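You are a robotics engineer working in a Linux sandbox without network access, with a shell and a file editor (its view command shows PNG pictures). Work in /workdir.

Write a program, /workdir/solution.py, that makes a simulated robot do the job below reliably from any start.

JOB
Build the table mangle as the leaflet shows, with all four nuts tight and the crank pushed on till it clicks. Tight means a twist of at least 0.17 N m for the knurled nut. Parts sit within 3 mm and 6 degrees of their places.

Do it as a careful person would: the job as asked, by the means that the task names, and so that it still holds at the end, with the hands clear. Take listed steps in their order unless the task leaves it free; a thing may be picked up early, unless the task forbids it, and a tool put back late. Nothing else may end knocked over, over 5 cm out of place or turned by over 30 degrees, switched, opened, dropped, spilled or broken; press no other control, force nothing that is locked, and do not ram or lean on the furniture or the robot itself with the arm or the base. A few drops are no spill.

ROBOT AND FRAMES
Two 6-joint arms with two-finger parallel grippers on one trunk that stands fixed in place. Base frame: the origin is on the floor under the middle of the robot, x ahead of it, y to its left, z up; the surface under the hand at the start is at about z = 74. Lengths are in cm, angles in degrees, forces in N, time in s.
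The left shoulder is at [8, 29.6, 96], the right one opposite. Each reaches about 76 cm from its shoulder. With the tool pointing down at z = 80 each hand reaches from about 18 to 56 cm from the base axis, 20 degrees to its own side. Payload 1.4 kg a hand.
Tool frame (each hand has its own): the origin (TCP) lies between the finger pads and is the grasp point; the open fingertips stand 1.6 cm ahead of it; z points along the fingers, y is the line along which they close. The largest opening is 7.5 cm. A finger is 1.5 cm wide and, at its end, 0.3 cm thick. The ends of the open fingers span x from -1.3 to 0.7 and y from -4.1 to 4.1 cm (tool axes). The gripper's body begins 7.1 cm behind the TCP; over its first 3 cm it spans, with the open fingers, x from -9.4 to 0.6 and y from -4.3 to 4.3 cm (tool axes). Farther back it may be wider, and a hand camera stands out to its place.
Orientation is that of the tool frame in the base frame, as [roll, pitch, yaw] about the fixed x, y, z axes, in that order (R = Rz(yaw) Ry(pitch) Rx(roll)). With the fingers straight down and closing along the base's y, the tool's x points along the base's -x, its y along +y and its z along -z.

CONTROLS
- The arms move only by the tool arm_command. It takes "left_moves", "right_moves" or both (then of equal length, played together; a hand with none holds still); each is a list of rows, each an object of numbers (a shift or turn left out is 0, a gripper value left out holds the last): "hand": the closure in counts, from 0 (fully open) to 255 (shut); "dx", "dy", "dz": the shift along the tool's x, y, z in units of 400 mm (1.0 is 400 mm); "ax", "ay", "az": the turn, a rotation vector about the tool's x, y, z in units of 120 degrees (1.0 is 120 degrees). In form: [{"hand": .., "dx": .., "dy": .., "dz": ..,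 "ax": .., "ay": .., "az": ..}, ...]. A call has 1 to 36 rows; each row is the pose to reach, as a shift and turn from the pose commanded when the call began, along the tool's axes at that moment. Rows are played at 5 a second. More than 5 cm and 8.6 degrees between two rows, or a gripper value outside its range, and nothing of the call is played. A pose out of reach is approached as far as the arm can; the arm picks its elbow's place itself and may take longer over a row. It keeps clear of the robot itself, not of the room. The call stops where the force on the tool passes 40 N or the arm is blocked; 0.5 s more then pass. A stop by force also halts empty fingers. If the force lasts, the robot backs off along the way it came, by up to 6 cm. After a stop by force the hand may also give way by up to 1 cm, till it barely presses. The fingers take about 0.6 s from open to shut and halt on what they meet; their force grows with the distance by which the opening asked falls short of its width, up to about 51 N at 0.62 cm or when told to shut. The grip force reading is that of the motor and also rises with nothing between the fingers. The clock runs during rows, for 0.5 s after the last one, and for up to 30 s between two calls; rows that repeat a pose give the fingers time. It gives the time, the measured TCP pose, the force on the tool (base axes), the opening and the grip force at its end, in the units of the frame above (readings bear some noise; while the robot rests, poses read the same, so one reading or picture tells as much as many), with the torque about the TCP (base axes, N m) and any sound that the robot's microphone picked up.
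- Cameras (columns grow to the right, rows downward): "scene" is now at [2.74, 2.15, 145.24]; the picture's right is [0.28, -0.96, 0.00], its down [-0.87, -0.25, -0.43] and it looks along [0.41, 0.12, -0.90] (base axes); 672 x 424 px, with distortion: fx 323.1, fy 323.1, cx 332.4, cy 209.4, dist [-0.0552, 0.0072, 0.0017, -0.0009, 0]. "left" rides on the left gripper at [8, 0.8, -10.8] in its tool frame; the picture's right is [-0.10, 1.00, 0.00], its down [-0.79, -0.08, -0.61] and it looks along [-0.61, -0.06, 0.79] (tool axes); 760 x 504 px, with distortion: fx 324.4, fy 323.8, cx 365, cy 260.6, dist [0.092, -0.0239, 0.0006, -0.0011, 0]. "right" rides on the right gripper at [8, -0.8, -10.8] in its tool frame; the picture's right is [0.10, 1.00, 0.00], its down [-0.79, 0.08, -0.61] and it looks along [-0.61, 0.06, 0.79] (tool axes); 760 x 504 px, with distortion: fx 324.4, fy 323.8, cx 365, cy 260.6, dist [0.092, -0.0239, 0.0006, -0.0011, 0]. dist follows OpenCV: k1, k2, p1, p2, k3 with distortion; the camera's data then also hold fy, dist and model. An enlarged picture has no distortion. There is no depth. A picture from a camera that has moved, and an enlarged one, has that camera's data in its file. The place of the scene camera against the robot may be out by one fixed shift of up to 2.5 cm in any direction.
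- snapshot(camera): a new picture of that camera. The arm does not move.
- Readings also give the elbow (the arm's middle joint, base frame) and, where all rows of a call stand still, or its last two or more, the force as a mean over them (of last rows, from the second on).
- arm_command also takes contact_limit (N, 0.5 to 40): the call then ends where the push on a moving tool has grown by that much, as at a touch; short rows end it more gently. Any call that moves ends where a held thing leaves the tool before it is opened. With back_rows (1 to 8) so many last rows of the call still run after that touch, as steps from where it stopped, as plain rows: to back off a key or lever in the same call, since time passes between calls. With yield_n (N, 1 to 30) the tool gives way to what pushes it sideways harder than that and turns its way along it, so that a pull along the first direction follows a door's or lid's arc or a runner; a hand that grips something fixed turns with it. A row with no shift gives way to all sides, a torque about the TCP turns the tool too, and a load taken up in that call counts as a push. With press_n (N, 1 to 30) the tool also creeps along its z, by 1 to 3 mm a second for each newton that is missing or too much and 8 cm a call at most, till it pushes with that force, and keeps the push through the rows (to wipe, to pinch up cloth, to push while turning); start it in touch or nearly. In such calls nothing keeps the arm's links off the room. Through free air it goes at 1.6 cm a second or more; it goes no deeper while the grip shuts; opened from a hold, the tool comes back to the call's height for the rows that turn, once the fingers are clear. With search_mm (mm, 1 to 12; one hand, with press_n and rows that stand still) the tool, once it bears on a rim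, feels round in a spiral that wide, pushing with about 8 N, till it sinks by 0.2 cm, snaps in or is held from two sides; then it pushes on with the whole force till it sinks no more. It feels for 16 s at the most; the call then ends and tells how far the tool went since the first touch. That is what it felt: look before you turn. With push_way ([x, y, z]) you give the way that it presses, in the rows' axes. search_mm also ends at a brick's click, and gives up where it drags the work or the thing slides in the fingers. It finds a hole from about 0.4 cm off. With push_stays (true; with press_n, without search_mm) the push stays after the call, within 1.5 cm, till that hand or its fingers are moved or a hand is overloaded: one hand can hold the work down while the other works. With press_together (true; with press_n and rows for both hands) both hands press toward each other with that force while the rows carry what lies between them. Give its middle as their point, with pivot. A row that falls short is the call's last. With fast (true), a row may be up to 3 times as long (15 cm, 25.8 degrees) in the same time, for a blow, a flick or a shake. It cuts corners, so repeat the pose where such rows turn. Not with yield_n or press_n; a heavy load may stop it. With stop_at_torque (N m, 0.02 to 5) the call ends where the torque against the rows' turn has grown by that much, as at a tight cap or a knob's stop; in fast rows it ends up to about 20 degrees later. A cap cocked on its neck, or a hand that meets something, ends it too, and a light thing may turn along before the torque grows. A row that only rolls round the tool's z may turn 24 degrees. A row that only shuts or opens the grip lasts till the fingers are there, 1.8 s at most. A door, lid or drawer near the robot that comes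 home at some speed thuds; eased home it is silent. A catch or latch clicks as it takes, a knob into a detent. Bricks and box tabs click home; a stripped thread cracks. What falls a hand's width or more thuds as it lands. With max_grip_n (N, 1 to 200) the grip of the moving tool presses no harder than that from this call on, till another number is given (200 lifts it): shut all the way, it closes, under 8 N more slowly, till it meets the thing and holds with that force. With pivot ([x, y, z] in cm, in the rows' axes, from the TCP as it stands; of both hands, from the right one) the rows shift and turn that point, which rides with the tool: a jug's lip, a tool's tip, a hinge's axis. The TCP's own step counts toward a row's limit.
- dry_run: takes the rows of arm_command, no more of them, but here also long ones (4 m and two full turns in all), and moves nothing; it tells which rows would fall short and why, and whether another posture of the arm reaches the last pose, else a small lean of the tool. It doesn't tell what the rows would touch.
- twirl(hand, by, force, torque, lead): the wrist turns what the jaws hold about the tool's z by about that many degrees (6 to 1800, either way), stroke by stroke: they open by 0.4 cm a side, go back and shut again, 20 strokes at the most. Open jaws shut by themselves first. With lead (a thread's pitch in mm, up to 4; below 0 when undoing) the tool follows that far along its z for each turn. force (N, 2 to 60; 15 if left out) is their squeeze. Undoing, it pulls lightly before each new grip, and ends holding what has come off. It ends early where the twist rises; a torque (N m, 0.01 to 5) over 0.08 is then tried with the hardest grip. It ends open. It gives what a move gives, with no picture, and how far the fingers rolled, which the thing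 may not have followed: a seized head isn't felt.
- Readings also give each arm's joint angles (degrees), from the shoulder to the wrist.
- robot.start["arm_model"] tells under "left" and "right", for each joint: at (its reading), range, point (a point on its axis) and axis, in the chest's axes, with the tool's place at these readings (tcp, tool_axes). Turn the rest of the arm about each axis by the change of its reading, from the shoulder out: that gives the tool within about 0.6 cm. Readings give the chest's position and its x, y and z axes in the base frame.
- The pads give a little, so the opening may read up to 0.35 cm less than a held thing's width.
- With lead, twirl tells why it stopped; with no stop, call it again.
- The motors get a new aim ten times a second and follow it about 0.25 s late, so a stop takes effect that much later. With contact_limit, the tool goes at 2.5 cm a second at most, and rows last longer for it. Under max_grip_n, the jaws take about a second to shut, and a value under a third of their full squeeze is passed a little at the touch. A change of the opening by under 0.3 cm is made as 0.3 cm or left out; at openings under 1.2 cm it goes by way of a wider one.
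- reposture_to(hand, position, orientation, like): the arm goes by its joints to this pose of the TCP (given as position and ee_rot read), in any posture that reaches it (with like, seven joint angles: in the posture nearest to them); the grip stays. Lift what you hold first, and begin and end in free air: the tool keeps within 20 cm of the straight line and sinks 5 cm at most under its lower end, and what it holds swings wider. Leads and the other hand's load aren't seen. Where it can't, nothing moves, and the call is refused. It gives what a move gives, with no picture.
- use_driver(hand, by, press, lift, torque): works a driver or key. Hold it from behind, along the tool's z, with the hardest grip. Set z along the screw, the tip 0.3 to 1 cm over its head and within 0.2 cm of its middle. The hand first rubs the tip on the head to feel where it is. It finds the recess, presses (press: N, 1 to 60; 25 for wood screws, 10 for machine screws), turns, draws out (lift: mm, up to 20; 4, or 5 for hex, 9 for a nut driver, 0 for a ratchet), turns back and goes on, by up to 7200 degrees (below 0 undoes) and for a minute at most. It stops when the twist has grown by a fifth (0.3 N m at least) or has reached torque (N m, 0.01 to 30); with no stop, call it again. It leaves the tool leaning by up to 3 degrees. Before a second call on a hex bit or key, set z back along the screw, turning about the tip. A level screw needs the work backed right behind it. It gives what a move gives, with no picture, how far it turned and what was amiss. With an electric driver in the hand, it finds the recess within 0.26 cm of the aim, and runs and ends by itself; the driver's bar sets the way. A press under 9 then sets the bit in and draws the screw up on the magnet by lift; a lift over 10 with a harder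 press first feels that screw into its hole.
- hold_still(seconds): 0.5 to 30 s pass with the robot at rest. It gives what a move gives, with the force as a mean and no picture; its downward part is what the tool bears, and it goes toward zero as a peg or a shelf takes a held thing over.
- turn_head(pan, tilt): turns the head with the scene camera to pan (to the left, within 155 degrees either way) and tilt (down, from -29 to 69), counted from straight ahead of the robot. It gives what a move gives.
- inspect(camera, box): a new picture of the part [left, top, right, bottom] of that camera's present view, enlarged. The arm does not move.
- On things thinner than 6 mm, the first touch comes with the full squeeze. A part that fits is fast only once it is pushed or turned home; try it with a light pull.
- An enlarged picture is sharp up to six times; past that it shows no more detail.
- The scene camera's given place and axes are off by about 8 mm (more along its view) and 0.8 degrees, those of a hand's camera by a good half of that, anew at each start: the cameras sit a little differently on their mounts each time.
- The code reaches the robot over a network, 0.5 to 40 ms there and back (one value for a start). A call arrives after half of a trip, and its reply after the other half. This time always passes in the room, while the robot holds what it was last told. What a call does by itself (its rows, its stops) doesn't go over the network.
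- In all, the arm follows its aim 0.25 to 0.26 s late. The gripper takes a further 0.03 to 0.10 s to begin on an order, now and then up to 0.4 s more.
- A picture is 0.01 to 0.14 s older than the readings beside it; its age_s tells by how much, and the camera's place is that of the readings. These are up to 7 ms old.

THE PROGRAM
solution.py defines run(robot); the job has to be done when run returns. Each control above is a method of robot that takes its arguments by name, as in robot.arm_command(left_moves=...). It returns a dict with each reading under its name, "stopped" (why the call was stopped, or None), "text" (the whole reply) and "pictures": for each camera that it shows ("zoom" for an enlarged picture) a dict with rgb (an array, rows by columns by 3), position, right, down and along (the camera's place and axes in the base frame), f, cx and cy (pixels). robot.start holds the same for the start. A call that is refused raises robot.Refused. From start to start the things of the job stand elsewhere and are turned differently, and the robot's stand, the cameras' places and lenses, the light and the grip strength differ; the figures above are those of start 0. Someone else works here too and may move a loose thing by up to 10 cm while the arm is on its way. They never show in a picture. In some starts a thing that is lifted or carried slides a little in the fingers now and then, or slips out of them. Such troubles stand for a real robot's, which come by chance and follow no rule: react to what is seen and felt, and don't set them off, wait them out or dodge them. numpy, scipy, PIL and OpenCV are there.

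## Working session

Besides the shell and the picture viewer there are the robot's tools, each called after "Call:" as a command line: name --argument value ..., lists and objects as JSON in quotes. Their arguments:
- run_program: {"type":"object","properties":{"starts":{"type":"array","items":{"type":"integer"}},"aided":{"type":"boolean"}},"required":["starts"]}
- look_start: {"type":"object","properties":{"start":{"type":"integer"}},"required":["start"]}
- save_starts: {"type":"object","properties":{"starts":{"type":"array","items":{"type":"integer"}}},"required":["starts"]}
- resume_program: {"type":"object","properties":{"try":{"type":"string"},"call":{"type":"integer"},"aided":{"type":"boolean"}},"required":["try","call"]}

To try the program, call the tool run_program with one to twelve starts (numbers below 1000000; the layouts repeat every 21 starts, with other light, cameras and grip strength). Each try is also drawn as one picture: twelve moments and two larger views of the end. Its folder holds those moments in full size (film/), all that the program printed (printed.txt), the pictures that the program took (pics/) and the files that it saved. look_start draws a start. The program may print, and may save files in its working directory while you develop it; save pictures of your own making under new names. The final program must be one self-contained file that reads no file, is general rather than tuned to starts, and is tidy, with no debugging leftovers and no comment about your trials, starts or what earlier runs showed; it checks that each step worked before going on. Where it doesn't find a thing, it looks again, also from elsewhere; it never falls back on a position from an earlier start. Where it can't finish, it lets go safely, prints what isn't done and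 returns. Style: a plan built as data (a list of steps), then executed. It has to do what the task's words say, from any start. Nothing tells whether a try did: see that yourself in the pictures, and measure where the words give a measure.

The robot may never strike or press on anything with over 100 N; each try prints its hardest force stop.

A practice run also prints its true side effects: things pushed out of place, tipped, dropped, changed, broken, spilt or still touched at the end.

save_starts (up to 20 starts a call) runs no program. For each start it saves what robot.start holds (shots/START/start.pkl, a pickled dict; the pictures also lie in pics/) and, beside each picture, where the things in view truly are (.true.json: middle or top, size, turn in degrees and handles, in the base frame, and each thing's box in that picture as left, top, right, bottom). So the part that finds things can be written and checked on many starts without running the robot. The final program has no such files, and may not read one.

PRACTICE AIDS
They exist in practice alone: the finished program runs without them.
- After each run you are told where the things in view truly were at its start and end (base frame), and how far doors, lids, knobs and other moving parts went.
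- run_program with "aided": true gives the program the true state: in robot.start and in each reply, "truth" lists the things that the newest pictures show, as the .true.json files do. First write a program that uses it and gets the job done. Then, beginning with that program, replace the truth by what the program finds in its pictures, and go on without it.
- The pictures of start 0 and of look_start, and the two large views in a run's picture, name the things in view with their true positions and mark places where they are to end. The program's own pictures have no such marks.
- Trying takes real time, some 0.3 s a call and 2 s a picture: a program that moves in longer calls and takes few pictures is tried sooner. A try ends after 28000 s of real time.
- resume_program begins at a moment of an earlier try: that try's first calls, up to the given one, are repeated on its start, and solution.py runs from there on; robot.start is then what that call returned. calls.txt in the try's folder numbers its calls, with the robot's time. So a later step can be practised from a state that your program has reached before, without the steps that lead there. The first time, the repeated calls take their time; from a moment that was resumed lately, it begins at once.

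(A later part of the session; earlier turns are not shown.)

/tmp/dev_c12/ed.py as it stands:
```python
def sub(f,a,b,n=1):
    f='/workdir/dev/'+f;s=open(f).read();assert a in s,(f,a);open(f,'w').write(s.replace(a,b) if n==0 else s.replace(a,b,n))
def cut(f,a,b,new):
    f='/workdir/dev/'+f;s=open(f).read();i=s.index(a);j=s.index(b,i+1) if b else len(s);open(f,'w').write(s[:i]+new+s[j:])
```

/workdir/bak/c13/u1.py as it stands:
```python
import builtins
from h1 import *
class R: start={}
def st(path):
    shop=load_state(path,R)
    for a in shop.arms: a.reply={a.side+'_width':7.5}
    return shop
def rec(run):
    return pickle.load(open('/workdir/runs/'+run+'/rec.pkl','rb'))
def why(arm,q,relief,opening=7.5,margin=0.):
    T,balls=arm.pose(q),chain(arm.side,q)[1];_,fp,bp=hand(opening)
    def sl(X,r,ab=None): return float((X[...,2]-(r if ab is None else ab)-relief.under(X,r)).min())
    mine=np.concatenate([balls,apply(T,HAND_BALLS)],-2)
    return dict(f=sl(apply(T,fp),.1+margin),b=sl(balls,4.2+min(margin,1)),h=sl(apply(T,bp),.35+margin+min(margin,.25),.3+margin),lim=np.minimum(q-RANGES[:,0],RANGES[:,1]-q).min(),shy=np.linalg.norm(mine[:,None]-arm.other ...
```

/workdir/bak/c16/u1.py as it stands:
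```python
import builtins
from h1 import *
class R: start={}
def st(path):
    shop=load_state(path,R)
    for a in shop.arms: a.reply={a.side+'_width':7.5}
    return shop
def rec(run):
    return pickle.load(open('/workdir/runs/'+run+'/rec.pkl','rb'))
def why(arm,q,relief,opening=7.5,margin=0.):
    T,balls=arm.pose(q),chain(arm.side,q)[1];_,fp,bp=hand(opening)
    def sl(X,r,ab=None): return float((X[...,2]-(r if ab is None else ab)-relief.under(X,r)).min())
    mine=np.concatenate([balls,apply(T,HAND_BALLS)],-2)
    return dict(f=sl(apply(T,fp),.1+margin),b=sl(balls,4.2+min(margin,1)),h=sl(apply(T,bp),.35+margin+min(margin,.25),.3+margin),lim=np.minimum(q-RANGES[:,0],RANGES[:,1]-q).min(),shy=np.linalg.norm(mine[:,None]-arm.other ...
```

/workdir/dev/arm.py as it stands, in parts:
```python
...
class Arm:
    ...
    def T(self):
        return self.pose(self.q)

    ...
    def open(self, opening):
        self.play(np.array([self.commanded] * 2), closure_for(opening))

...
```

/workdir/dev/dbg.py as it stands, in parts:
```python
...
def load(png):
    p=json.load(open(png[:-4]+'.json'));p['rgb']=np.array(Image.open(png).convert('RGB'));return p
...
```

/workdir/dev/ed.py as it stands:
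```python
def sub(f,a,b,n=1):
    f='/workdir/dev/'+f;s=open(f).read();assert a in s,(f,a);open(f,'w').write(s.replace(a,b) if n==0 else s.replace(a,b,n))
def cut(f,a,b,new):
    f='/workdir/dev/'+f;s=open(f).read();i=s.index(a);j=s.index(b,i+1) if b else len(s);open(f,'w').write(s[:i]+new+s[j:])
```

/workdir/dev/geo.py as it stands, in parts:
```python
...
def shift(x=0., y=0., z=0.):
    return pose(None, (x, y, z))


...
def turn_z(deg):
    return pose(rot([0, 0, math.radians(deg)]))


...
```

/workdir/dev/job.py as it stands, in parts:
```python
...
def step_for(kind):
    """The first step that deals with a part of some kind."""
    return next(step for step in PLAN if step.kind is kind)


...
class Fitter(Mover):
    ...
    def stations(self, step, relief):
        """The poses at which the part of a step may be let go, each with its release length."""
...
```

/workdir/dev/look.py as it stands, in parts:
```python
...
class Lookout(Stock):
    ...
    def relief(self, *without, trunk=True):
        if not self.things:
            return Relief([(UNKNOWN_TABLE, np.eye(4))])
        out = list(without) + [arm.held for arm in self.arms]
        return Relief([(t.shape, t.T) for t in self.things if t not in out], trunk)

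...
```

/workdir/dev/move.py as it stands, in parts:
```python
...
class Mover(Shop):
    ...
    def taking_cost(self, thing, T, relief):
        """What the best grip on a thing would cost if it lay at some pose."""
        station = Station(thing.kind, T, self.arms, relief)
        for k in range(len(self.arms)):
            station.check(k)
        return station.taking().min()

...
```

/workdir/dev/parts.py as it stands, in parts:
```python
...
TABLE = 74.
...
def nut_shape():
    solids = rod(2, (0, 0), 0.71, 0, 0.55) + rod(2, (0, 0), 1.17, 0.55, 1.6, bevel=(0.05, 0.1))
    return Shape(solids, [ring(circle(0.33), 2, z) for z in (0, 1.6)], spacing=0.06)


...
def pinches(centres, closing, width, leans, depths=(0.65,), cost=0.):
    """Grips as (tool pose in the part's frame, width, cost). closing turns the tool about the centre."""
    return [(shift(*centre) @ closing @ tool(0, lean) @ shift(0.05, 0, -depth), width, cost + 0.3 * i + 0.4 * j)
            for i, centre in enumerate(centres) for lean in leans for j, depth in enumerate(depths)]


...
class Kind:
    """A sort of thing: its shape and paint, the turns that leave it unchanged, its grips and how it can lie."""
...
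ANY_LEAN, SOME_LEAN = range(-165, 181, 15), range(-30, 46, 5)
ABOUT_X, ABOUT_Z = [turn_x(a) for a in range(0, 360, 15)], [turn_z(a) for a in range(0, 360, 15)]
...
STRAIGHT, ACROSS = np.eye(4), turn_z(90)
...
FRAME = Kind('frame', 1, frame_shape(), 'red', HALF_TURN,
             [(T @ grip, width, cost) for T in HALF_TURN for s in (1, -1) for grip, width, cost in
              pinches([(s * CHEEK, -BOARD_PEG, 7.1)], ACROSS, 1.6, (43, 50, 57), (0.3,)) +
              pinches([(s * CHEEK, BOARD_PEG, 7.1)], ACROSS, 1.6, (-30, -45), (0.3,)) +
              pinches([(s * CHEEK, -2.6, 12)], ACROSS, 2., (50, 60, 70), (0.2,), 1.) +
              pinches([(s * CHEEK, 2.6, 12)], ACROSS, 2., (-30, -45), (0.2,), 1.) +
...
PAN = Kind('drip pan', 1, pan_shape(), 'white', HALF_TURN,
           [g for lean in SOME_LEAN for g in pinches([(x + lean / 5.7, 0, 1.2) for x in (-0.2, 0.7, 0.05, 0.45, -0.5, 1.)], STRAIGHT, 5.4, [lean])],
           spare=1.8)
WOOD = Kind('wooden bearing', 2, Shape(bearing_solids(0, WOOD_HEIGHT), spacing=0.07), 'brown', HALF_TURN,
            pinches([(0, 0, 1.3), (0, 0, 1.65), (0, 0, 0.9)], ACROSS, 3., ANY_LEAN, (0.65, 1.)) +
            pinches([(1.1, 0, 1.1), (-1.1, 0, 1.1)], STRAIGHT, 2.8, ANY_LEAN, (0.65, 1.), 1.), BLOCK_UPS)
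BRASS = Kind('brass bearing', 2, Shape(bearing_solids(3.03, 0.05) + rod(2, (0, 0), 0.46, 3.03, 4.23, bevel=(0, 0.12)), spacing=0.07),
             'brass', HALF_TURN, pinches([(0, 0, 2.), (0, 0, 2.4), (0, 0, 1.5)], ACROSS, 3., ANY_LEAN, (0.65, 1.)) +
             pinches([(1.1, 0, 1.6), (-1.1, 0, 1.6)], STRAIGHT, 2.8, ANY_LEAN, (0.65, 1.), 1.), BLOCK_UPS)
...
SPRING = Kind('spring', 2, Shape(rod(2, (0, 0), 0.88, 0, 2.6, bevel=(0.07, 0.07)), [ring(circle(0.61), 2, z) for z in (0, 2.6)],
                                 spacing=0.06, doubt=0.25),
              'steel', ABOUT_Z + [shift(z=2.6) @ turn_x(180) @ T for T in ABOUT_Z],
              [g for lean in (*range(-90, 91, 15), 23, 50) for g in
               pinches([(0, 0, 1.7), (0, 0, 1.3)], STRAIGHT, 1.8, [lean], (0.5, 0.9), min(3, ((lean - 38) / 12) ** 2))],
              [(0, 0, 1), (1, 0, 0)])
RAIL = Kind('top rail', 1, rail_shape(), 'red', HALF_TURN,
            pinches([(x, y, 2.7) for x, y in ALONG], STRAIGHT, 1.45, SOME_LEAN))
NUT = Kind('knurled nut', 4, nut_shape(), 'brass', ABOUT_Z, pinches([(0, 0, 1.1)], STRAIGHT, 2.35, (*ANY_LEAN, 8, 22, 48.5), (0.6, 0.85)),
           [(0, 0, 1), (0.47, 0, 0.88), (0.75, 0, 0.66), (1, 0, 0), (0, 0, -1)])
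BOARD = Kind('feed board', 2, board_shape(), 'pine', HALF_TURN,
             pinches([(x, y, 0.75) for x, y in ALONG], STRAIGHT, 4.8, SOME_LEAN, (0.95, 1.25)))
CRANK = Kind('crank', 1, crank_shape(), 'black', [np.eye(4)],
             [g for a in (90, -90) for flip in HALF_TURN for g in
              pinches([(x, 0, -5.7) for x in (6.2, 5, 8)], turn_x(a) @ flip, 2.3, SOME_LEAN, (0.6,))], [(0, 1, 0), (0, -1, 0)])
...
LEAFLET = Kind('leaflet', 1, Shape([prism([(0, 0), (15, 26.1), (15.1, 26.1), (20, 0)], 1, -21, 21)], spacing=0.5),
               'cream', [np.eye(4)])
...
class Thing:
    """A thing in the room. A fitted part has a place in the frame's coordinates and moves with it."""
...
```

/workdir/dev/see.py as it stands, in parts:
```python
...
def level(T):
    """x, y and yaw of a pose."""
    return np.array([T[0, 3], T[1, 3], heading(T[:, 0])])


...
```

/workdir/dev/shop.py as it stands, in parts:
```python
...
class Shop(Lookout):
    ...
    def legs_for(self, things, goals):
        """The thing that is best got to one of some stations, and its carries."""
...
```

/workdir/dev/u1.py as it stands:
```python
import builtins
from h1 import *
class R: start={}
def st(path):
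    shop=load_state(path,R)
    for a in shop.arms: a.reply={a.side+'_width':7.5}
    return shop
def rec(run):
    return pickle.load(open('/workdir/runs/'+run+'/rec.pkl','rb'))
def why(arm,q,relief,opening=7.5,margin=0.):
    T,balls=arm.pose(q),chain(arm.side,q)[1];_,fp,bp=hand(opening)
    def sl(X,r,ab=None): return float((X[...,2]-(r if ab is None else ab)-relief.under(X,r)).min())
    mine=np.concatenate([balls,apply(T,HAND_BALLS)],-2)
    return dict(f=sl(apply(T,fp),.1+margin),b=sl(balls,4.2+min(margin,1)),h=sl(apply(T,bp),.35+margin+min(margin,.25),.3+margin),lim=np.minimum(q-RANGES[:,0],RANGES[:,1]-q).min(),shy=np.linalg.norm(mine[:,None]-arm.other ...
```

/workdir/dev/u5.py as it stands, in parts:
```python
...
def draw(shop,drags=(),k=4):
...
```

```bash
cd /workdir/dev; export PYTHONPATH=.:$PYTHONPATH; mkdir -p ../bak/c18; cp *.py ../bak/c18/; python3 - <<'E'
from ed import *
sub('parts.py',"""NUT = Kind('knurled nut', 4, nut_shape(), 'brass', ABOUT_Z, pinches([(0, 0, 1.1)], STRAIGHT, 2.35, (*ANY_LEAN, 8, 22, 48.5), (0.6, 0.85)),
""","""NUT = Kind('knurled nut', 4, nut_shape(), 'brass', ABOUT_Z,
           pinches([(0, 0, 1.1)], STRAIGHT, 2.35, (*range(-120, 136, 15), 8, 22, 48.5), (0.6, 0.85)) +
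           pinches([(0, 0, 0.7), (0, 0, 0.45)], STRAIGHT, 2.35, (*range(150, 226, 15), 229), (0.85,)),
""")
E
cat > t_rests.py <<'E'
from u1 import *
shop=st('052_start54/state_1.pkl')
for kind in (NUT,SPRING,WOOD,BRASS,CRANK,BOARD,PAN,RAIL):
    step=step_for(kind)
    keep=[t for t in shop.things if t.kind in (FRAME,LEAFLET)]
    for r,rest in enumerate(kind.rests):
        out=[]
        for yaw in (0,100,200,290):
            t=Thing(kind,shift(36,-18,TABLE)@turn_z(yaw)@rest);shop.things=keep+[t]
            try:
                legs=shop.legs_for([t],list(shop.stations(step,shop.relief(t))))
                out.append('%d:%.1f'%(len(legs[2]),legs[3]))
            except NoGrip: out.append('NONE(%.1f)'%shop.taking_cost(t,t.T,shop.relief(t)))
        print(kind.name,rest[2,:3],out,flush=True)
E
time python3 t_rests.py; cd ..;  W=150 ./L 052_start51 1588 1720 ' (sided|room|rest|side|missing|frame|rock|stroke|held|lower|ERR|align|collar) ' | head -40
```

```text
knurled nut [0. 0. 1.] ['1:2.2', '1:2.2', '1:2.2', '1:2.2']
knurled nut [0.47 0.   0.88] ['1:1.7', '1:1.1', '1:1.1', '1:1.1']
knurled nut [0.75 0.   0.66] ['1:2.7', '1:2.2', '1:2.2', '1:2.2']
knurled nut [1. 0. 0.] ['1:8.0', '1:8.0', '2:14.5', '1:8.0']
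knurled nut [ 0.  0. -1.] ['2:21.6', '2:21.6', '2:21.6', '2:21.6']
spring [0. 0. 1.] ['1:3.2', '1:3.2', '1:3.2', '1:3.2']
spring [1. 0. 0.] ['2:20.7', '2:20.6', '2:21.5', '2:20.6']
wooden bearing [0. 0. 1.] ['1:3.0', '1:3.0', '1:3.0', '1:3.0']
wooden bearing [0. 1. 0.] ['1:6.9', '2:12.9', '2:13.0', '1:6.9']
wooden bearing [1. 0. 0.] ['2:16.7', '2:16.6', '2:19.4', '2:16.7']
brass bearing [0. 0. 1.] ['1:0.7', '1:0.7', '1:0.7', '1:0.7']
brass bearing [0. 1. 0.] ['1:6.8', '2:12.9', '2:12.9', '1:6.8']
brass bearing [1. 0. 0.] ['2:13.7', '2:13.7', '2:15.6', '2:13.7']
crank [0. 1. 0.] ['2:7.7', '1:1.5', '1:1.0', '1:1.0']
crank [ 0. -1.  0.] ['2:7.7', '1:1.0', '1:1.0', '1:1.0']
feed board [0. 0. 1.] ['1:3.6', '1:2.6', '1:3.9', '1:2.4']
drip pan [0. 0. 1.] ['2:7.7', '1:6.2', '2:7.7', '1:6.1']
top rail [0. 0. 1.] ['1:2.5', '1:3.2', '1:5.7', '1:2.9']
c1588 STATE 15 t=2724 real=4126 cpu=503 MB=749
c1588 STEP 16 fit nut
c1588 legs nut 2 14.92 right leans .01 0 [45.99 -5.49 75.17] [43.40 -19.69 75.17]
c1592 refine nut .67 [.09 -.05 .01] .94 #421
c1592 confirm nut .69 1.00 knurled nut .69 .03
c1595 refine nut .68 [.02 -.04 .02] .07 #422
c1597 gripped nut 2.18 60.20 [.04 -.08 -.09 .20 -.10 .15]
c1604 legs nut 1 8.05 right leans 45.00 -44.90 [43.00 -19.00 75.17] [30.75 3.92 94.42]
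c1608 refine nut .73 [-.04 .33 -.05] .69 #424
c1608 confirm nut .80 1.00 knurled nut .76 .10
c1611 refine nut .71 [-.01 0 -.04] .04 #425
c1613 gripped nut 2.18 60.10 [-.08 -.09 .06 .09 -.29 .08]
c1619 small
c1636 small knu .65
c1636 legs nut 1 1.02 right leans 13.11 -15.53 [36.88 -19.33 75.04] [30.75 3.92 94.42]
c1641 refine nut .53 [.07 -.19 -.04] .18 #428
c1641 confirm nut .51 .95 knurled nut .73 3.07
c1641 TROUBLE the nut lies otherwise than it seemed
c1641 nudge nut 1.01 left [-5.66 -5.66 0] [.98 1.33 1.31] [.25 .13 -.96] False
c1647 refine nut .66 [.05 -.08 -.06] .27 #429
c1647 confirm nut .66 1.00 knurled nut .62 .26
c1651 nudged [-6.41 -6.34 -.34] [2.80 -2.00 -.20]
c1655 small knu .73
c1655 TROUBLE no grip is to be had on the nut
c1655 nudge nut .97 right [-9.90 -9.90 0] [1.69 1.39 1.54] [.03 .07 -1.00] False
c1662 refine nut .68 [.29 .18 -.02] .15 #431
c1662 confirm nut .71 1.00 knurled nut .71 .12
c1666 nudged [-11.50 -11.41 -.54] [.70 2.10 -.90]
c1670 small knu .75
c1670 TROUBLE no grip is to be had on the nut
c1671 nudge nut .67 right [-7.00 -12.12 0] [1.07 1.68 1.19] [.18 .40 -.90] False
c1675 refine nut .70 [-.23 .01 -.05] .18 #433
c1675 confirm nut .74 1.00 knurled nut .71 .17
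c1679 nudged [-7.54 -13.36 .05] [-2.00 .20 1.50]
c1683 small knu .74
c1683 TROUBLE no grip is to be had on the nut
c1683 nudge nut .68 right [4.00 0 0] [-1.91 .17 .99] [-.24 -.17 -.95] False
c1687 refine nut .68 [-.06 .02 .01] .06 #435
c1687 confirm nut .70 1.00 knurled nut .70 .04
c1691 nudged [4.20 -.16 .20] [-2.50 -.60 2.10]
real	7m24.119s
user	6m54.498s
sys	0m11.489s
```

```bash
cd /workdir; W=250 ./L 052_start51 1614 1619 | head -5; echo; W=150 ./L 052_start63 1380 1700 ' (sided|room|rest|side|missing|rock|stroke|lower|ERR|align|collar|refine|confirm|wiggle) |c[0-9]+ (frame|held|nut) ' | head -90
```

```text
c1617 REPLY arm_command {} t: 2781.9 | heard: thud | stops so far: 6, the hardest at 42 N | stopped in row 17 (right hand): the held thing left the tool; the commanded pose is now the measured one
c1617 TROUBLE the right arm was stopped: stopped in row 17 (right hand): the held thing left the tool; the commanded pose is now the measured one
c1619 small
c1619 missing nut #426

c1393 in? [-.08 -.01 .50 .01 .28 -.25]
c1413 in? [-.20 -.02 .53 .01 .31 -.23]
c1427 in? [.22 -.03 -.11 .12 .07 .03]
c1431 stud -.24 [1.60 -.50 9.70]
c1437 fitted nut .61 [.21 .04 -.21 -.36 1.92 0] #449
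c1437 verify .61 (-.17 .24 1.96)
c1438   TRUE nut [12.52 2.94 20.90] 74.00 tilt 0 [20.10 21.70]
c1438   TRUE nut [-12.53 2.81 21.50] -68.00 tilt 0 [20.70 22.30]
c1438   TRUE nut [12.53 -2.81 20.90] -83.00 tilt 0 [20.10 21.70]
c1439 STATE 16 t=2258 real=3609 cpu=374 MB=461
c1439 STEP 17 tighten nut
c1491 REPLY arm_command {'max_grip_n': 25.0, 'stop_at_torque': .18} t: 2438.4 | stops so far: 2, the hardest at 40 N | stopped in row 9 (left hand): t
c1498 twists [.08 .08 .10 .12]
c1501 REPLY arm_command {'max_grip_n': 25.0, 'stop_at_torque': .18} t: 2456.0 | stops so far: 2, the hardest at 40 N | stopped in row 5 (left hand): t
c1508 twists [.17 .12 .13 .08]
c1511 REPLY arm_command {'max_grip_n': 25.0, 'stop_at_torque': .18} t: 2473.5 | stops so far: 2, the hardest at 40 N | stopped in row 5 (left hand): t
c1526 twists [.14 .19 .17 .04 .07 .08 .20 .22 .34 .35 .36 .41]
c1530   TRUE nut [12.52 2.94 20.90] 74.00 tilt 0 [20.10 21.70]
c1530   TRUE nut [-12.53 2.81 20.90] -88.00 tilt 0 [20.10 21.70]
c1530   TRUE nut [12.53 -2.81 20.90] -83.00 tilt 0 [20.10 21.70]
c1531 STATE 17 t=2492 real=4057 cpu=378 MB=461
c1531 STEP 18 fit nut
c1531 nudge nut 1.03 right [-1.04 -3.86 0] [.93 2.26 1.65] [-.45 .19 -.87] False
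c1540 nudged [-1.27 -4.31 .28] [1.70 1.10 -1.00]
c1544 small knu .59
c1544 TROUBLE no grip is to be had on the nut
c1544 TROUBLE the nut is out of reach
c1562 small knu .67
c1562 TROUBLE the nut is out of reach
c1573 small knu .68
c1573 TROUBLE the nut is out of reach
c1584 small knu .67
c1584 TROUBLE the nut is out of reach
c1595 small knu .68
c1595 TROUBLE the nut is out of reach
c1606 small knu .68
c1606 TROUBLE the nut is out of reach
c1617 small knu .67
c1617 TROUBLE the nut is out of reach
c1628 small knu .68
c1628 TROUBLE the nut is out of reach
c1628 FAILED 18 the nut is out of reach
c1629   TRUE nut [12.52 2.94 20.90] 74.00 tilt 0 [20.10 21.70]
c1629   TRUE nut [-12.53 2.81 20.90] -88.00 tilt 0 [20.10 21.70]
c1629   TRUE nut [12.53 -2.81 20.90] -83.00 tilt 0 [20.10 21.70]
c1630 STATE 18 t=2633 real=4280 cpu=482 MB=738
c1630 STEP 19 tighten nut
c1641 small knu .67
c1641 TROUBLE the nut is out of reach
c1652 small knu .68
c1652 TROUBLE the nut is out of reach
c1663 small knu .67
c1663 TROUBLE the nut is out of reach
c1674 small knu .68
c1674 TROUBLE the nut is out of reach
c1685 small knu .68
c1685 TROUBLE the nut is out of reach
c1696 small knu .67
c1696 TROUBLE the nut is out of reach
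```

```bash
cd /workdir/dev; export PYTHONPATH=.:$PYTHONPATH; cat u5.py; cat > /tmp/a.py <<'E'
from u5 import *
shop=st('052_start63/state_18.pkl')
for t in shop.things:
    if t.place is None: print(t.kind.name,t.centre,level(t.T)[2], t.T[:3,2])
draw(shop)
E
rm -f ../pics/m.png; python3 /tmp/a.py; ls -t ../pics | head -3; cat space.py; cd ..; grep -E 'TROUBLE|STEP|FAILED' runs/052_start63/log.txt | cut -c1-110 | awk '{k=$0; sub(/^c[0-9]+ /,"",k); if(k!=p) print; p=k}' | head -90
```

```text
from u1 import *
def draw(shop,drags=(),k=4):
    img=np.full((150*k,110*k,3),255,np.uint8)
    P=lambda X:np.round(np.c_[(X[:,0]+10)*k,(100-X[:,1])*k]).astype(np.int32)
    cv2.polylines(img,[P(shop.outline)],True,(0,0,0))
    for so in ROBOT_BODY.solids: cv2.fillConvexPoly(img,cv2.convexHull(P(so.corners)),(150,150,150))
    for t in sorted(shop.things,key=lambda t:t.kind not in FIXTURES):
        for so in t.shape.solids: cv2.fillConvexPoly(img,cv2.convexHull(P(apply(t.T,so.corners))),(0,0,200) if t.kind is FRAME else (60,120,160) if t.kind in FIXTURES else (0,130,0))
    for d in drags:
        p=apply(d.poses[-1],np.c_[FOOTPRINT.real,FOOTPRINT.imag,0*FOOTPRINT.real]);cv2.polylines(img,[cv2.convexHull(P(p))],True,(255,0,0))
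    return img
if __name__=='__main__':
    import move
    out=[]
    for p in ('046_start35/state_map.pkl','046_start35/state_0.pkl','046_start35/state_5.pkl'):
        shop=st(p);d,th=shop.frame_ways([],[],0.3);print([(int(x.hold),int(np.angle(x.step,deg=True)),2*len(x.poses)-2) for x in d],[x.kind.name for x in th],level(d[-1].poses[-1]) if d else None)
        out.append(draw(shop,d))
    cv2.imwrite('../pics/m.png',np.hstack(out))
frame [38.5  17.72 84.7 ] -140.21947856547746 [-0.  0.  1.]
leaflet [ 78.82 -16.01  87.09] -0.6167081082435378 [0. 0. 1.]
cradle [43.54 45.03 74.6 ] 2.953165919538283 [0. 0. 1.]
feed board [ 39.38 -12.15  74.58] 89.8758557081461 [-0. -0.  1.]
feed board [ 53.31 -12.12  74.56] 90.05819766880425 [ 0. -0.  1.]
peg board [ 27.96 -12.91  74.48] 89.10605393762803 [-0.01 -0.    1.  ]
crank [65.57 54.3  75.29] 20.26634189442821 [-0.35  0.94 -0.  ]
maps1.png
maps2.png
scenes18.png
from parts import *

# ---------------------------------------------------------------- free space

CELL, CORNER, CELLS = 0.2, np.array([-40., -90.]), (720, 1040)
ROBOT_BODY = Shape([box(-4, 16, -42, 42, 79, 85)] + [cone(2, foot(side)[:2], 4.5, 4.5, 85, 99) for side in SIDES])
ROBOT_NECK = Shape([cone(2, (0, 0), 5, 5, 85, 152)])


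def cell_of(X):
    ij = np.round((X[..., :2] - CORNER) / CELL).astype(int)
    return np.clip(ij[..., 0], 0, CELLS[0] - 1), np.clip(ij[..., 1], 0, CELLS[1] - 1)


def stamp(heights, shape, T):
    """Raises a height map to the top of a shape."""
    for solid in shape.solids:
        corners = apply(T, solid.corners)
        (i0, i1), (j0, j1) = cell_of(np.array([corners.min(0) - CELL, corners.max(0) + CELL]))
        x, y = np.ogrid[i0:i1 + 1, j0:j1 + 1]
        top, bottom = np.inf, -np.inf
        for a, b, c, d in solid.planes @ inv(T):
            z = (CELL / 2 * math.hypot(a, b) - d - a * (x * CELL + CORNER[0]) - b * (y * CELL + CORNER[1]))
            if c >= 0:
                top = np.minimum(top, z / max(c, 1e-6))
            else:
                bottom = np.maximum(bottom, z / min(c, -1e-6))
        top = np.where(top >= bottom, np.minimum(top, corners[:, 2].max()), 0)
        heights[i0:i1 + 1, j0:j1 + 1] = np.maximum(heights[i0:i1 + 1, j0:j1 + 1], top)


def disc(radius):
    n = int(radius + 0.5)
    return (np.hypot(*np.ogrid[-n:n + 1, -n:n + 1]) <= radius + 0.3).astype(np.uint8)


class Relief:
    """Height map of the table, the robot's trunk and some shapes."""

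    def __init__(self, items, trunk=True):
        self.heights = np.full(CELLS, TABLE, np.float32)
        for shape, T in items + [(ROBOT_BODY, np.eye(4)), (ROBOT_NECK, np.eye(4))] * trunk:
            stamp(self.heights, shape, T)
        self._swollen = {}

    def under(self, X, radius):
        """The greatest height within a radius of each point."""
        pool = 1 if radius < 1.5 else 4
        if radius not in self._swollen:
            heights = self.heights.reshape(CELLS[0] // pool, pool, -1, pool).max((1, 3))
            self._swollen[radius] = cv2.dilate(heights, disc(radius / CELL / pool))
        i, j = cell_of(X)
        return self._swollen[radius][i // pool, j // pool]

    def clear(self, X, radius, above=None):
        """Whether balls about the points (last but one axis) all stay above the relief."""
        return (X[..., 2] - (radius if above is None else above) > self.under(X, radius)).all(-1)


def line_of(a, b, pace):
    """Steps from a to b, both included, none longer than pace in any coordinate."""
    return np.linspace(a, b, max(1, math.ceil(np.max(np.abs(b - a) / pace))) + 1)


def find_route(a, b, free, pace, spread, rng, tries=500):
    """Corners of a short route from a to b along which free holds, or None."""
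    def open_between(p, q):
        steps = line_of(p, q, pace)[1:-1]
        return not len(steps) or (free(steps[::3]).all() and free(steps).all())

    def length(route):
        return np.linalg.norm(np.diff(route, axis=0) / pace, axis=1).sum()

    if open_between(a, b):
        return [a, b]
    trees = [([a], [0]), ([b], [0])]
    for n in range(tries):
        centres = a + rng.uniform(-0.1, 1.1, (24, 1)) * (b - a)
        samples = centres + rng.normal(size=centres.shape) * spread * (0.3 + min(1.5, n / 60))
        samples = samples[free(samples)]
        if not len(samples):
            continue
        joined = []
        for nodes, parents in trees:
            nearest = np.argsort(np.linalg.norm((np.array(nodes) - samples[0]) / pace, axis=1))[:2]
            parent = next((k for k in nearest if open_between(nodes[k], samples[0])), None)
            if parent is not None:
                nodes.append(samples[0])
                parents.append(parent)
                branch, k = [samples[0]], parent
                while k:
                    branch, k = branch + [nodes[k]], parents[k]
                joined.append(branch + [nodes[0]])
        if len(joined) == 2:
            route = joined[0][::-1] + joined[1][1:]
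            break
    else:
        return None
    for _ in range(40):
        if len(route) == 2:
            break
        k = rng.integers(1, len(route) - 1)
        middle = route[k] + rng.uniform(0.1, 0.6) * (route[k - 1] + rng.uniform() * (route[k + 1] - route[k - 1]) - route[k])
        for shorter in (route[:k] + route[k + 1:], route[:k] + [middle] + route[k + 1:]):
            changed = shorter[k - 1:k + 1 + len(shorter) - len(route) + 1]
            if length(shorter) < length(route) and all(map(open_between, changed, changed[1:])):
                route = shorter
                break
    return route
c114 STEP 0 set_up frame
c253 TROUBLE the frame is not where it was
c397 STEP 1 fit drip pan
c445 STEP 2 fit wooden bearing
c484 STEP 3 fit wooden bearing
c561 STEP 4 fit drive roller
c624 STEP 5 fit top roller
c667 STEP 6 turn frame
c669 STEP 7 fit brass bearing
c709 STEP 8 fit brass bearing
c718 TROUBLE a straight move leaves the reach of the arm
c763 STEP 9 fit spring
c806 STEP 10 fit spring
c910 TROUBLE the spring does not sit in its place
c947 STEP 11 fit top rail
c983 STEP 12 fit knurled nut
c1025 STEP 13 tighten knurled nut
c1096 STEP 14 fit knurled nut
c1127 TROUBLE the knurled nut has missed its pin
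c1192 STEP 15 tighten knurled nut
c1258 STEP 16 fit knurled nut
c1312 TROUBLE the knurled nut has missed its pin
c1365 TROUBLE the left arm was stopped: stopped in row 5 (left hand): the held thing left the tool; the comman
c1439 STEP 17 tighten knurled nut
c1531 STEP 18 fit knurled nut
c1544 TROUBLE no grip is to be had on the knurled nut
c1544 TROUBLE the knurled nut is out of reach
c1628 FAILED 18 the knurled nut is out of reach
c1630 STEP 19 tighten knurled nut
c1641 TROUBLE the knurled nut is out of reach
c1729 FAILED 19 the knurled nut is out of reach
c1731 STEP 20 fit feed board
c1766 STEP 21 fit feed board
c1781 TROUBLE the right arm was stopped: stopped in row 4 (right hand): the held thing left the tool; the comm
c1830 TROUBLE the left arm was stopped: stopped in row 23 (left hand): the held thing left the tool; the comma
c1876 TROUBLE no feed board is to be seen
c1910 TROUBLE the feed board does not sit in its place
c1910 TROUBLE the feed board is out of reach
c1958 TROUBLE no feed board is to be seen
c1991 TROUBLE the feed board does not sit in its place
c1991 TROUBLE the feed board is out of reach
c2041 TROUBLE no feed board is to be seen
c2041 FAILED 21 no feed board is to be seen
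c2043 STEP 22 fit crank
c2069 TROUBLE no free way for the left arm
c2093 TROUBLE the crank is no longer where it was
c2117 TROUBLE the left arm was stopped: stopped in row 17 (left hand): the held thing left the tool; the comma
c2134 TROUBLE the crank is no longer where it was
c2234 TROUBLE no grip is to be had on the crank
c2234 FAILED 22 no grip is to be had on the crank
c2236 STEP 23 click crank
c2259 TROUBLE the crank is no longer where it was
c2313 TROUBLE the crank is out of reach
c2354 TROUBLE the crank is no longer where it was
c2389 TROUBLE the crank is out of reach
c2409 TROUBLE the crank is no longer where it was
c2479 FAILED 23 the crank is no longer where it was
c2481 STEP 24 centre drive roller
c2488 STEP 25 hang crank
c2488 TROUBLE Traceback (most recent call last):
c2488 FAILED 25 'NoneType' object has no attribute 'T'
```

```bash
cd /workdir/dev; export PYTHONPATH=.:$PYTHONPATH; cat > /tmp/a.py <<'E'
from u5 import *
out=[]
for p in ('052_start59/state_map.pkl','052_start59/state_0.pkl','052_start58/state_20.pkl','052_start63/state_17.pkl'):
    shop=st(p);out.append(draw(shop))
    if '59' in p:
      for t in shop.things:
        if t.place is None and not t.kind.small: print(t.kind.name,t.centre,round(level(t.T)[2]))
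cv2.imwrite('../pics/m.png',np.hstack(out))
E
rm -f ../pics/m.png; python3 /tmp/a.py; cd ..; W=150 ./L 052_start59 100 1700 ' (sided|room|rest|side|missing|rock|stroke|lower|ERR|align|collar|wiggle|drag) |c[0-9]+ (frame|held|nut) ' | head -40; ls shots | tr '\n' ' '; for s in 17 38; do python3 - <<E
import json,glob
for f in glob.glob('shots/$s/pics/*scene.true.json'):
    d=json.load(open(f)); d=d if isinstance(d,list) else d.get('things',d)
    print([(x['name'],x['centre']) for x in d if 'pan' in x['name']])
E
done
```

```text
frame [38.69 54.22 84.56] 126
leaflet [85.71 40.15 86.99] 51
top rail [24.61 41.43 75.88] 131
top roller [32.98 87.35 77.4 ] 83
feed board [54.1  23.02 74.64] 135
feed board [64.36 33.04 74.65] 132
peg board [46.15 15.19 74.52] 135
drip pan [67.26 50.52 75.  ] 49
crank [22.48 72.33 75.26] -63
drive roller [18.14 64.93 77.33] 45
frame [36.93 52.4  84.9 ] 132
leaflet [85.71 40.15 86.99] 51
top rail [24.61 41.43 75.88] 131
top roller [32.98 87.35 77.4 ] 83
feed board [54.1  23.02 74.64] 135
feed board [64.36 33.04 74.65] 132
peg board [46.15 15.19 74.52] 135
drip pan [67.26 50.52 75.  ] 49
crank [22.48 72.33 75.26] -63
drive roller [18.14 64.93 77.33] 45
c109 small knu .81 knu .80 knu .73 knu .73 bra .72 bra .65 spr .56 spr .56 woo .54 spr .54 spr .54 woo .47 spr .12
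c112 small
c115 small
c116 STATE map t=280 real=493 cpu=139 MB=525
c116 STEP 0 set_up frame
c116 ways 1.44 2
c116 way [(6, -105, 2), (2, -149, 4)] []
c138 dragged [-.16 .82 .60] TRUE [.02 .05 -.20] -.34 tilt 0
c138 ways 1.04 1
c138 way [(2, -135, 4)] []
c161 dragged [.54 .18 -1.12] TRUE [.07 -.30 -.20] -.37 tilt 0
c161 ways .04 0
c161 way [] []
c161 crank end [36.93 52.40 132.37] [5.09 1.55 .92] 1.00
c161 roller end 0 7.56
c161 crank end [36.93 52.40 -47.63] [30 2.23 .75] 1.00
c161 roller end 0 30
c162 STATE 0 t=357 real=600 cpu=158 MB=525
c162 STEP 1 fit drip pan
c162 TROUBLE the drip pan is out of reach
c174 small
c174 TROUBLE the drip pan is out of reach
c184 small
c184 TROUBLE the drip pan is out of reach
c194 small
c194 TROUBLE the drip pan is out of reach
c204 small
c204 TROUBLE the drip pan is out of reach
c214 small
c214 TROUBLE the drip pan is out of reach
c224 small
c224 TROUBLE the drip pan is out of reach
c234 small
c234 TROUBLE the drip pan is out of reach
c244 small
c244 TROUBLE the drip pan is out of reach
c244 FAILED 1 the drip pan is out of reach
c244 Traceback (most recent call last):
  File "solution.py", line 3411, in run
    try: f(robot)
0 1 10 11 12 13 14 15 16 17 18 19 2 3 4 5 6 7 8 9 [('drip pan', [-8.6, 75.0, 75.0])]
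```

View /workdir/pics/m.png

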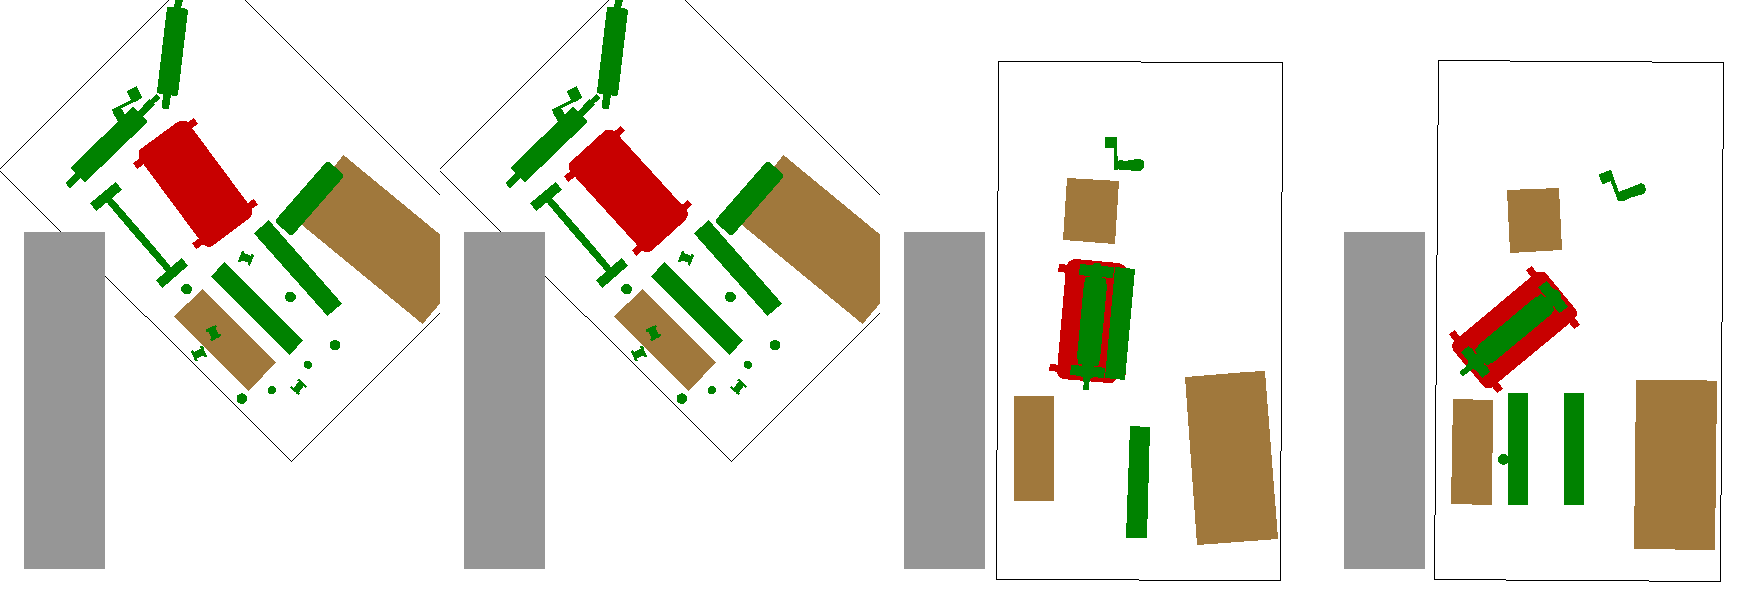

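```bash
cd /workdir/dev; cat look.py; cd ..; ls runs/052_start59/pics | grep png | head -14 | tr '\n' ' '; head -30 runs/052_start59/log.txt | cut -c1-220
```

```text
from find import *

# ---------------------------------------------------------------- looking round

SCENE_TILES = [[x, y, x + 240, y + 151] for y in (0, 136, 273) for x in (0, 216, 432)]
LANDMARKS = (FRAME, BOARD, RAIL, PEG_BOARD, TOP_ROLLER, DRIVE_ROLLER)
LARGE = (RAIL, DRIVE_ROLLER, TOP_ROLLER, BOARD, PEG_BOARD, PAN, CRANK)
UNKNOWN_TABLE = Shape([box(16, 100, -70, 110, TABLE, TABLE + STUD_TOP + 1)])


class Lookout(Stock):
    """The robot's cameras and the arms that carry them."""

    def __init__(self, robot):
        super().__init__()
        self.robot, self.rng = robot, np.random.default_rng(1)
        self.left, self.right = self.arms = Arm(robot, 'left'), Arm(robot, 'right')
        self.left.other, self.right.other = self.right, self.left
        self.scene = self.scene_tint = self.last_place = None
        self.scene_fix, self.frame_in_scene, self.sightings = np.eye(4), np.eye(4), []

    def relief(self, *without, trunk=True):
        if not self.things:
            return Relief([(UNKNOWN_TABLE, np.eye(4))])
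        out = list(without) + [arm.held for arm in self.arms]
        return Relief([(t.shape, t.T) for t in self.things if t not in out], trunk)

    def carry(self, T):
        super().carry(T)
        self.scene_fix = T @ self.scene_fix
        self.sightings = [(arm, q, T @ seen, root) for arm, q, seen, root in self.sightings]

    def park(self, arm, swing=115):
        swing *= SIDES[arm.side]
        T = tool(swing, 8, 0, foot(arm.side) + apply(turn_z(swing), (21, 0, 5)))
        if gap(arm.T, T)[0] > 3:
            arm.travel(T, self.relief())

    def go(self, arm, T, opening=None, relief=None):
        """Takes an arm to a pose, with the other one out of its way."""
        other = arm.other
        if np.linalg.norm(other.balls()[:, None] - np.linspace(foot(arm.side), T[:3, 3], 6), axis=2).min() < 28:
            self.park(other, 45)
        arm.travel(T, relief or self.relief(), opening)

    def scene_view(self, points=None, spare=2., shade=3.):
        """The whole scene in a sharp picture, or the part of it that shows some points.

        What lies less than shade from the arms counts as hidden."""
        if points is None:
            self.scene = self.robot.snapshot(camera='scene')['pictures']['scene']
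            view = stitch(self.scene, [self.robot.inspect(camera='scene', box=b)['pictures']['zoom'] for b in SCENE_TILES])
        else:
            area = picture_box(self.scene, apply(inv(self.scene_fix @ View(self.scene).T), points), spare)
            view = View(self.robot.inspect(camera='scene', box=area)['pictures']['zoom'])
        view.T, view.cover = self.scene_fix @ view.T, [(ROBOT_BODY, np.eye(4), 0.5)] + self.left.bulk(shade) + self.right.bulk(shade)
        return view

    def scan(self, view, point, tint, *without, detail=22.):
        """Makes a view of the table near a point ready for a search for unknown things."""
        steps = np.arange(-1, 1, 0.02) * 0.6 * view.size[0] / view.f * np.linalg.norm(view.T[:3, 3] - point)
        region = np.array([(point[0] + a, point[1] + b, TABLE) for a in steps for b in steps])
        scan = Scan(view.shrunk(detail * np.linalg.norm(view.T[:3, 3] - point) / view.f), region, tint)
        self.screen(scan, *without)
        return scan

    def map_table(self):
        """Finds the table and the large things on it with the scene camera."""
        for arm in self.arms:
            self.park(arm)
        ahead = heading(self.robot.start['pictures']['scene']['along'])
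        for pan in (ahead, 20., 45., -5.):
            self.robot.turn_head(pan=float(pan), tilt=58.)
            view = self.scene_view(shade=1.5)
            cover, view.cover, self.things = view.cover, [], []
            scan = Scan(view, TABLE_MIDDLE)
            self.outline, self.scene_tint = scan.table(), scan.white[1:]
            for kind in (FRAME, LEAFLET, BOARD, PEG_BOARD, RAIL):
                self.find_large(scan, kind, 1.5)
            if self.of_kind(FRAME):
                break
        else:
            self.things = []
            raise Trouble('the frame is not to be seen')
        for _ in range(2):
            T = true_level(view, self.things) @ inv(view.T)
            self.carry(T)
            view.T = T @ view.T
        self.things, scan = [], Scan(view, TABLE_MIDDLE)
        for kind in (FRAME, LEAFLET):
            self.find_large(scan, kind)
        shown = scan.table()
        scan.keep_to(shown)
        scan.hide_all(cover[1:])
        self.outline = cv2.boxPoints(cv2.minAreaRect(shown)).astype(float)
        for kind in LARGE:
            self.find_large(scan, kind)
        trace('map', *[t.kind.name for t in self.things], view=view, items=[(t.shape, t.T) for t in self.things])  #DEV
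        if not self.of_kind(FRAME):
            self.things = []
            raise Trouble('the frame is not to be seen')

    def take_in(self, scan, enlarge, farthest):
        """Adds the missing things that a scan shows, and notes the bare table in it."""
        for kind in self.missing(LARGE):
            self.find_large(scan, kind, 0.3)
        self.find_small(scan, enlarge)
        low, high = scan.view.project(self.grid), scan.view.project(self.grid + (0, 0, 2))
        self.seen |= (scan.view.inside(low, 8) & scan.view.inside(high, 8) & ~lookup(scan.hidden, low) &
                      (np.linalg.norm(self.grid - scan.eye, axis=-1) < farthest))
        trace('missing', *[k.name for k in self.missing()], view=scan.view, items=[(t.shape, t.T) for t in self.things])  #DEV

    def survey(self):
        """Checks the map against the scene camera and looks for what is missing."""
        for arm in self.arms:
            self.park(arm)
        view = self.scene_view()
        scan = Scan(view, TABLE_MIDDLE, self.scene_tint)
        self.screen(scan)
        scan.keep_to(self.outline)
        self.take_in(scan, lambda point: self.scan(self.scene_view(point[None]), point, self.scene_tint), 150)

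    def refind_frame(self):
        """Looks for the frame afresh with the scene camera."""
        for arm in self.arms:
            self.park(arm)
        scan = Scan(self.scene_view(), TABLE_MIDDLE, self.scene_tint)
        spots = table_grid(0.7, self.frame.T[:2, 3] - 13, self.frame.T[:2, 3] + 13).reshape(-1, 3)
        found = scan.best(FRAME, spots, 0.5, 8)
        if found and found[0].score > 0.25:
            self.set_frame(on_table(level(FRAME.nearest(found[0].T, self.frame.T))))

    def take_stock(self, kinds):
        """Looks for the missing things of some kinds."""
        for search in (self.survey, lambda: self.sweep(kinds, self.last_place)):
            if self.missing(kinds):
                search()

    def viewpoints(self, arm, points, near, far, margin=3., n=4000):
        """Reachable tool poses from which the camera sees most of some points, with their joint angles."""
        u, middle = self.rng.uniform, points.mean(0)
        outward = heading(middle - foot(arm.side))
        R = (spin(2, np.radians(outward + u(-115, 115, n))) @ spin(1, np.radians(u(-42, 25, n))) @
             spin(0, np.radians(u(-25, 25, n))) @ TOOL_DOWN[:3, :3])
        aim = apply(arm.mount, unit(np.c_[u(-0.3, 0.3, n), u(-0.3, 0.5, n), np.ones(n)]) * u(near, far, (n, 1)))
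        T = np.tile(np.eye(4), (n, 1, 1))
        T[:, :3, :3], T[:, :3, 3] = R, middle - (R @ aim[..., None])[..., 0]
        q, room = arm.joints(T)
        T, q = T[room > 5], q[room > 5]
        ok = arm.free(q, self.relief(), FULL_OPENING, margin, shy=False)
        T, q = T[ok][:300], q[ok][:300]
        camera = View(arm.camera, arm.mount)
        uv = camera.pixels(apply(inv(T @ arm.mount), points))
        seen = camera.inside(uv, 15) & (lookup(camera.mask(hand(FULL_OPENING)[0], np.eye(4)), uv) == 0)
        eyes = np.repeat((T @ arm.mount)[:, :3, 3], len(points), 0)
        for shape, U in [(ROBOT_BODY, np.eye(4))] + [(t.shape, t.T) for t in self.things if not t.kind.small]:
            if shape.distance(apply(inv(U), points)).mean() > 0.3:
                X = apply(inv(U), np.tile(points, (len(T), 1)))
                seen &= ~shape.blocks(X, apply(inv(U), eyes), 0.2).reshape(seen.shape)
        share = seen.mean(1)
        ok = (share > 0.85 * share.max(initial=0)) & (share > 0.2)
        return T[ok], q[ok]

    def visit(self, points, near, far, arms=None):
        """Brings a hand's camera to where it looks down on some points. Returns the arm, or None."""
        middle = points.mean(0)
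        for arm in arms or sorted(self.arms, key=lambda a: np.linalg.norm(middle - foot(a.side)) - 8 * (a is self.left)):
            for stretch in (1, 1.6):
                T, q = self.viewpoints(arm, points, near, far * stretch) if arm.held is None else ([], [])
                if len(T):
                    rays = (T @ arm.mount)[:, :3, 3] - middle
                    cost = (np.abs(unit(rays)[:, 2] - 0.82) * 200 + np.linalg.norm(rays, axis=1) * 2 +
                            np.abs(q - arm.q)[:, 3:].max(1) / 4)
                    self.go(arm, T[np.argmin(cost)], FULL_OPENING)
                    return arm
        return None

    def sweep(self, kinds, near=None, looks=10):
        """Looks with the hands' cameras at the unseen parts of the table till some kinds are all found."""
        reach = np.min([np.linalg.norm((self.grid - foot(side))[..., :2], axis=-1) for side in SIDES], 0)
        open_ = (inset(self.outline, self.grid) > -3) & (reach < 70) & (self.relief().under(self.grid, 0.6) < TABLE + 1.3 + 3 * self.dropped)
        for _ in range(looks):
            wanted = self.missing(kinds)
            unseen = open_ & ~self.seen
            if not wanted or not unseen.any():
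                break
            likely = [near] if near is not None else [t.centre for t in self.things if t.kind.small == wanted[0].small]
            distance = np.linalg.norm(self.grid[:, :, None, :2] - np.array(likely + [foot('left')])[:, :2], axis=-1)
            weight = unseen * (0.02 + np.exp(-distance[..., :max(1, len(likely))].min(-1) / (8 if wanted[0].small else 25)))
            weight = cv2.GaussianBlur(weight, (0, 0), 3 if wanted[0].small else 6) * unseen
            middle = self.grid.reshape(-1, 3)[np.argmax(weight)]
            patch = unseen & (np.linalg.norm(self.grid - middle, axis=-1) < 10)
            points = self.grid[patch][::max(1, patch.sum() // 25)] + (0, 0, 1)
            open_ &= np.linalg.norm(self.grid - middle, axis=-1) > 5
            arm = self.visit(points, 22, 30)
            if arm:
                view = arm.look(points, 5 if wanted[0].small else 14)
                self.take_in(self.scan(view, middle, arm.tint, detail=13),
                             lambda point: self.scan(arm.look(point[None], 3.5), point, arm.tint), 50)

    def sight(self, arm, thing, spread):
        """Finds a landmark although the camera may point some degrees wrong, and learns the arm's errors from it."""
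        view = arm.look(apply(thing.T, thing.shape.corners), 1 + spread / 2)
        eye = shift(*view.T[:3, 3])
        grid = np.arange(-spread, spread + 0.1, 1.5)
        starts = [eye @ pose(rot(view.T[:3, :3] @ np.radians([a, b, 0]))) @ inv(eye) @ thing.T for a in grid for b in grid]
        score, T, information = best_fit([view], thing.shape, starts, stiffness(2, 3), 0.45, self.cover(thing))
        trace('sight', arm.side, thing.kind.name, score, gap(T, thing.T), view=view, items=[(thing.shape, T)])  #DEV
        if score < 0.42:
            return False
        A = adjoint(inv(view.tool) @ T)
        doubt = A @ (np.linalg.inv(information) + np.linalg.inv(stiffness(0.12, 0.25))) @ A.T
        root = np.linalg.cholesky(np.linalg.inv(doubt + np.linalg.inv(stiffness(0.08, 0.2)))).T
        self.sightings.append((arm, view.q, thing.T @ inv(T) @ view.tool, root))
        if arm.tint is None:
            arm.tint = Scan(view, table_grid(0.5).reshape(-1, 3)).white[1:]
        self.carry(fit_errors(self.arms, self.sightings))
        return True

    def calibrate(self, arm, count):
        """Looks at landmarks from poses spread over the arm's reach."""
        marks = [t for t in self.of_kind(*LANDMARKS) if np.linalg.norm((t.centre - foot(arm.side))[:2]) < 62 or t is self.frame]
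        for _ in range(count + 4):
            known = [s[1] for s in self.sightings if s[0] is arm]
            if len(known) >= count:
                break
            options = []
            for thing in [self.frame] if len(known) < 2 else self.rng.permutation(marks)[:3]:
                skin = apply(thing.T, thing.kind.skin[::len(thing.kind.skin) // 20])
                T, q = self.viewpoints(arm, skin, 20, 34 if known and thing is not self.frame else 55, 3. if known else 7.)
                apart = np.linalg.norm((q[:, None] - np.array(known + [arm.q])) * (2, 1, 1, 1, 1.5, 0.7), axis=2).min(1)
                options += [(a - np.abs(p - arm.q).max() / 5, U, thing) for a, U, p in zip(apart, T, q)]
            if options:
                _, T, thing = max(options, key=lambda o: o[0])
                self.go(arm, T, FULL_OPENING)
                self.sight(arm, thing, 3 if len(known) > 1 else 9)
        if sum(s[0] is arm for s in self.sightings) < count / 2:
            raise Trouble(f'the {arm.side} camera does not find the things that the scene camera shows')
000_left.png 000_right.png 000_scene.png 008_scene.png 009_zoom.png 010_zoom.png 011_zoom.png 012_zoom.png 013_zoom.png 014_zoom.png 015_zoom.png 016_zoom.png 017_zoom.png 020_zoom.png c15 large frame 0.59 0.59 0.59 0.59
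c15 large leaflet 0.60 0.60 0.59 0.57
c15 large feed board 0.79 0.79 0.79 0.77
c15 large peg board 0.77 0.77 0.77 0.51
c15 large top rail 0.52 0.52 0.52 0.26
c15 large frame 0.57 0.56 0.56 0.56
c15 large leaflet 0.55 0.55 0.38 0.31
c15 large top rail 0.69 0.69 0.69 0.41
c15 large drive roller 0.00 0.00 0.00 0.00
c15 large top roller 0.51 0.38 0.00 0.00
c15 large feed board 0.77 0.77 0.77 0.75
c15 large peg board 0.76 0.76 0.76 0.49
c15 large drip pan 0.38 0.35 0.33 0.31
c15 large crank 0.01
c15 map frame leaflet top rail top roller feed board feed board peg board drip pan #1
c23 sight left frame 0.61 (1.42 0.52) #2
c26 sight left frame 0.62 (0.79 1.20) #3
c30 sight left feed board 0.80 (0.38 0.65) #4
c34 sight left frame 0.54 (0.41 0.45) #5
c37 sight left feed board 0.75 (0.43 0.29) #6
c40 sight left feed board 0.87 (0.24 0.53) #7
c43 sight left frame 0.61 (0.29 0.34) #8
c46 sight left frame 0.68 (0.23 0.52) #9
c49 sight left feed board 0.71 (0.33 1.13) #10
c63 sight right frame 0.57 (0.67 4.50) #11
c66 sight right frame 0.55 (0.39 0.23) #12
c70 sight right peg board 0.71 (0.44 0.59) #13
c73 sight right peg board 0.72 (0.51 0.66) #14
c76 sight right peg board 0.68 (0.27 0.67) #15
c79 sight right peg board 0.62 (0.45 0.33) #16
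```

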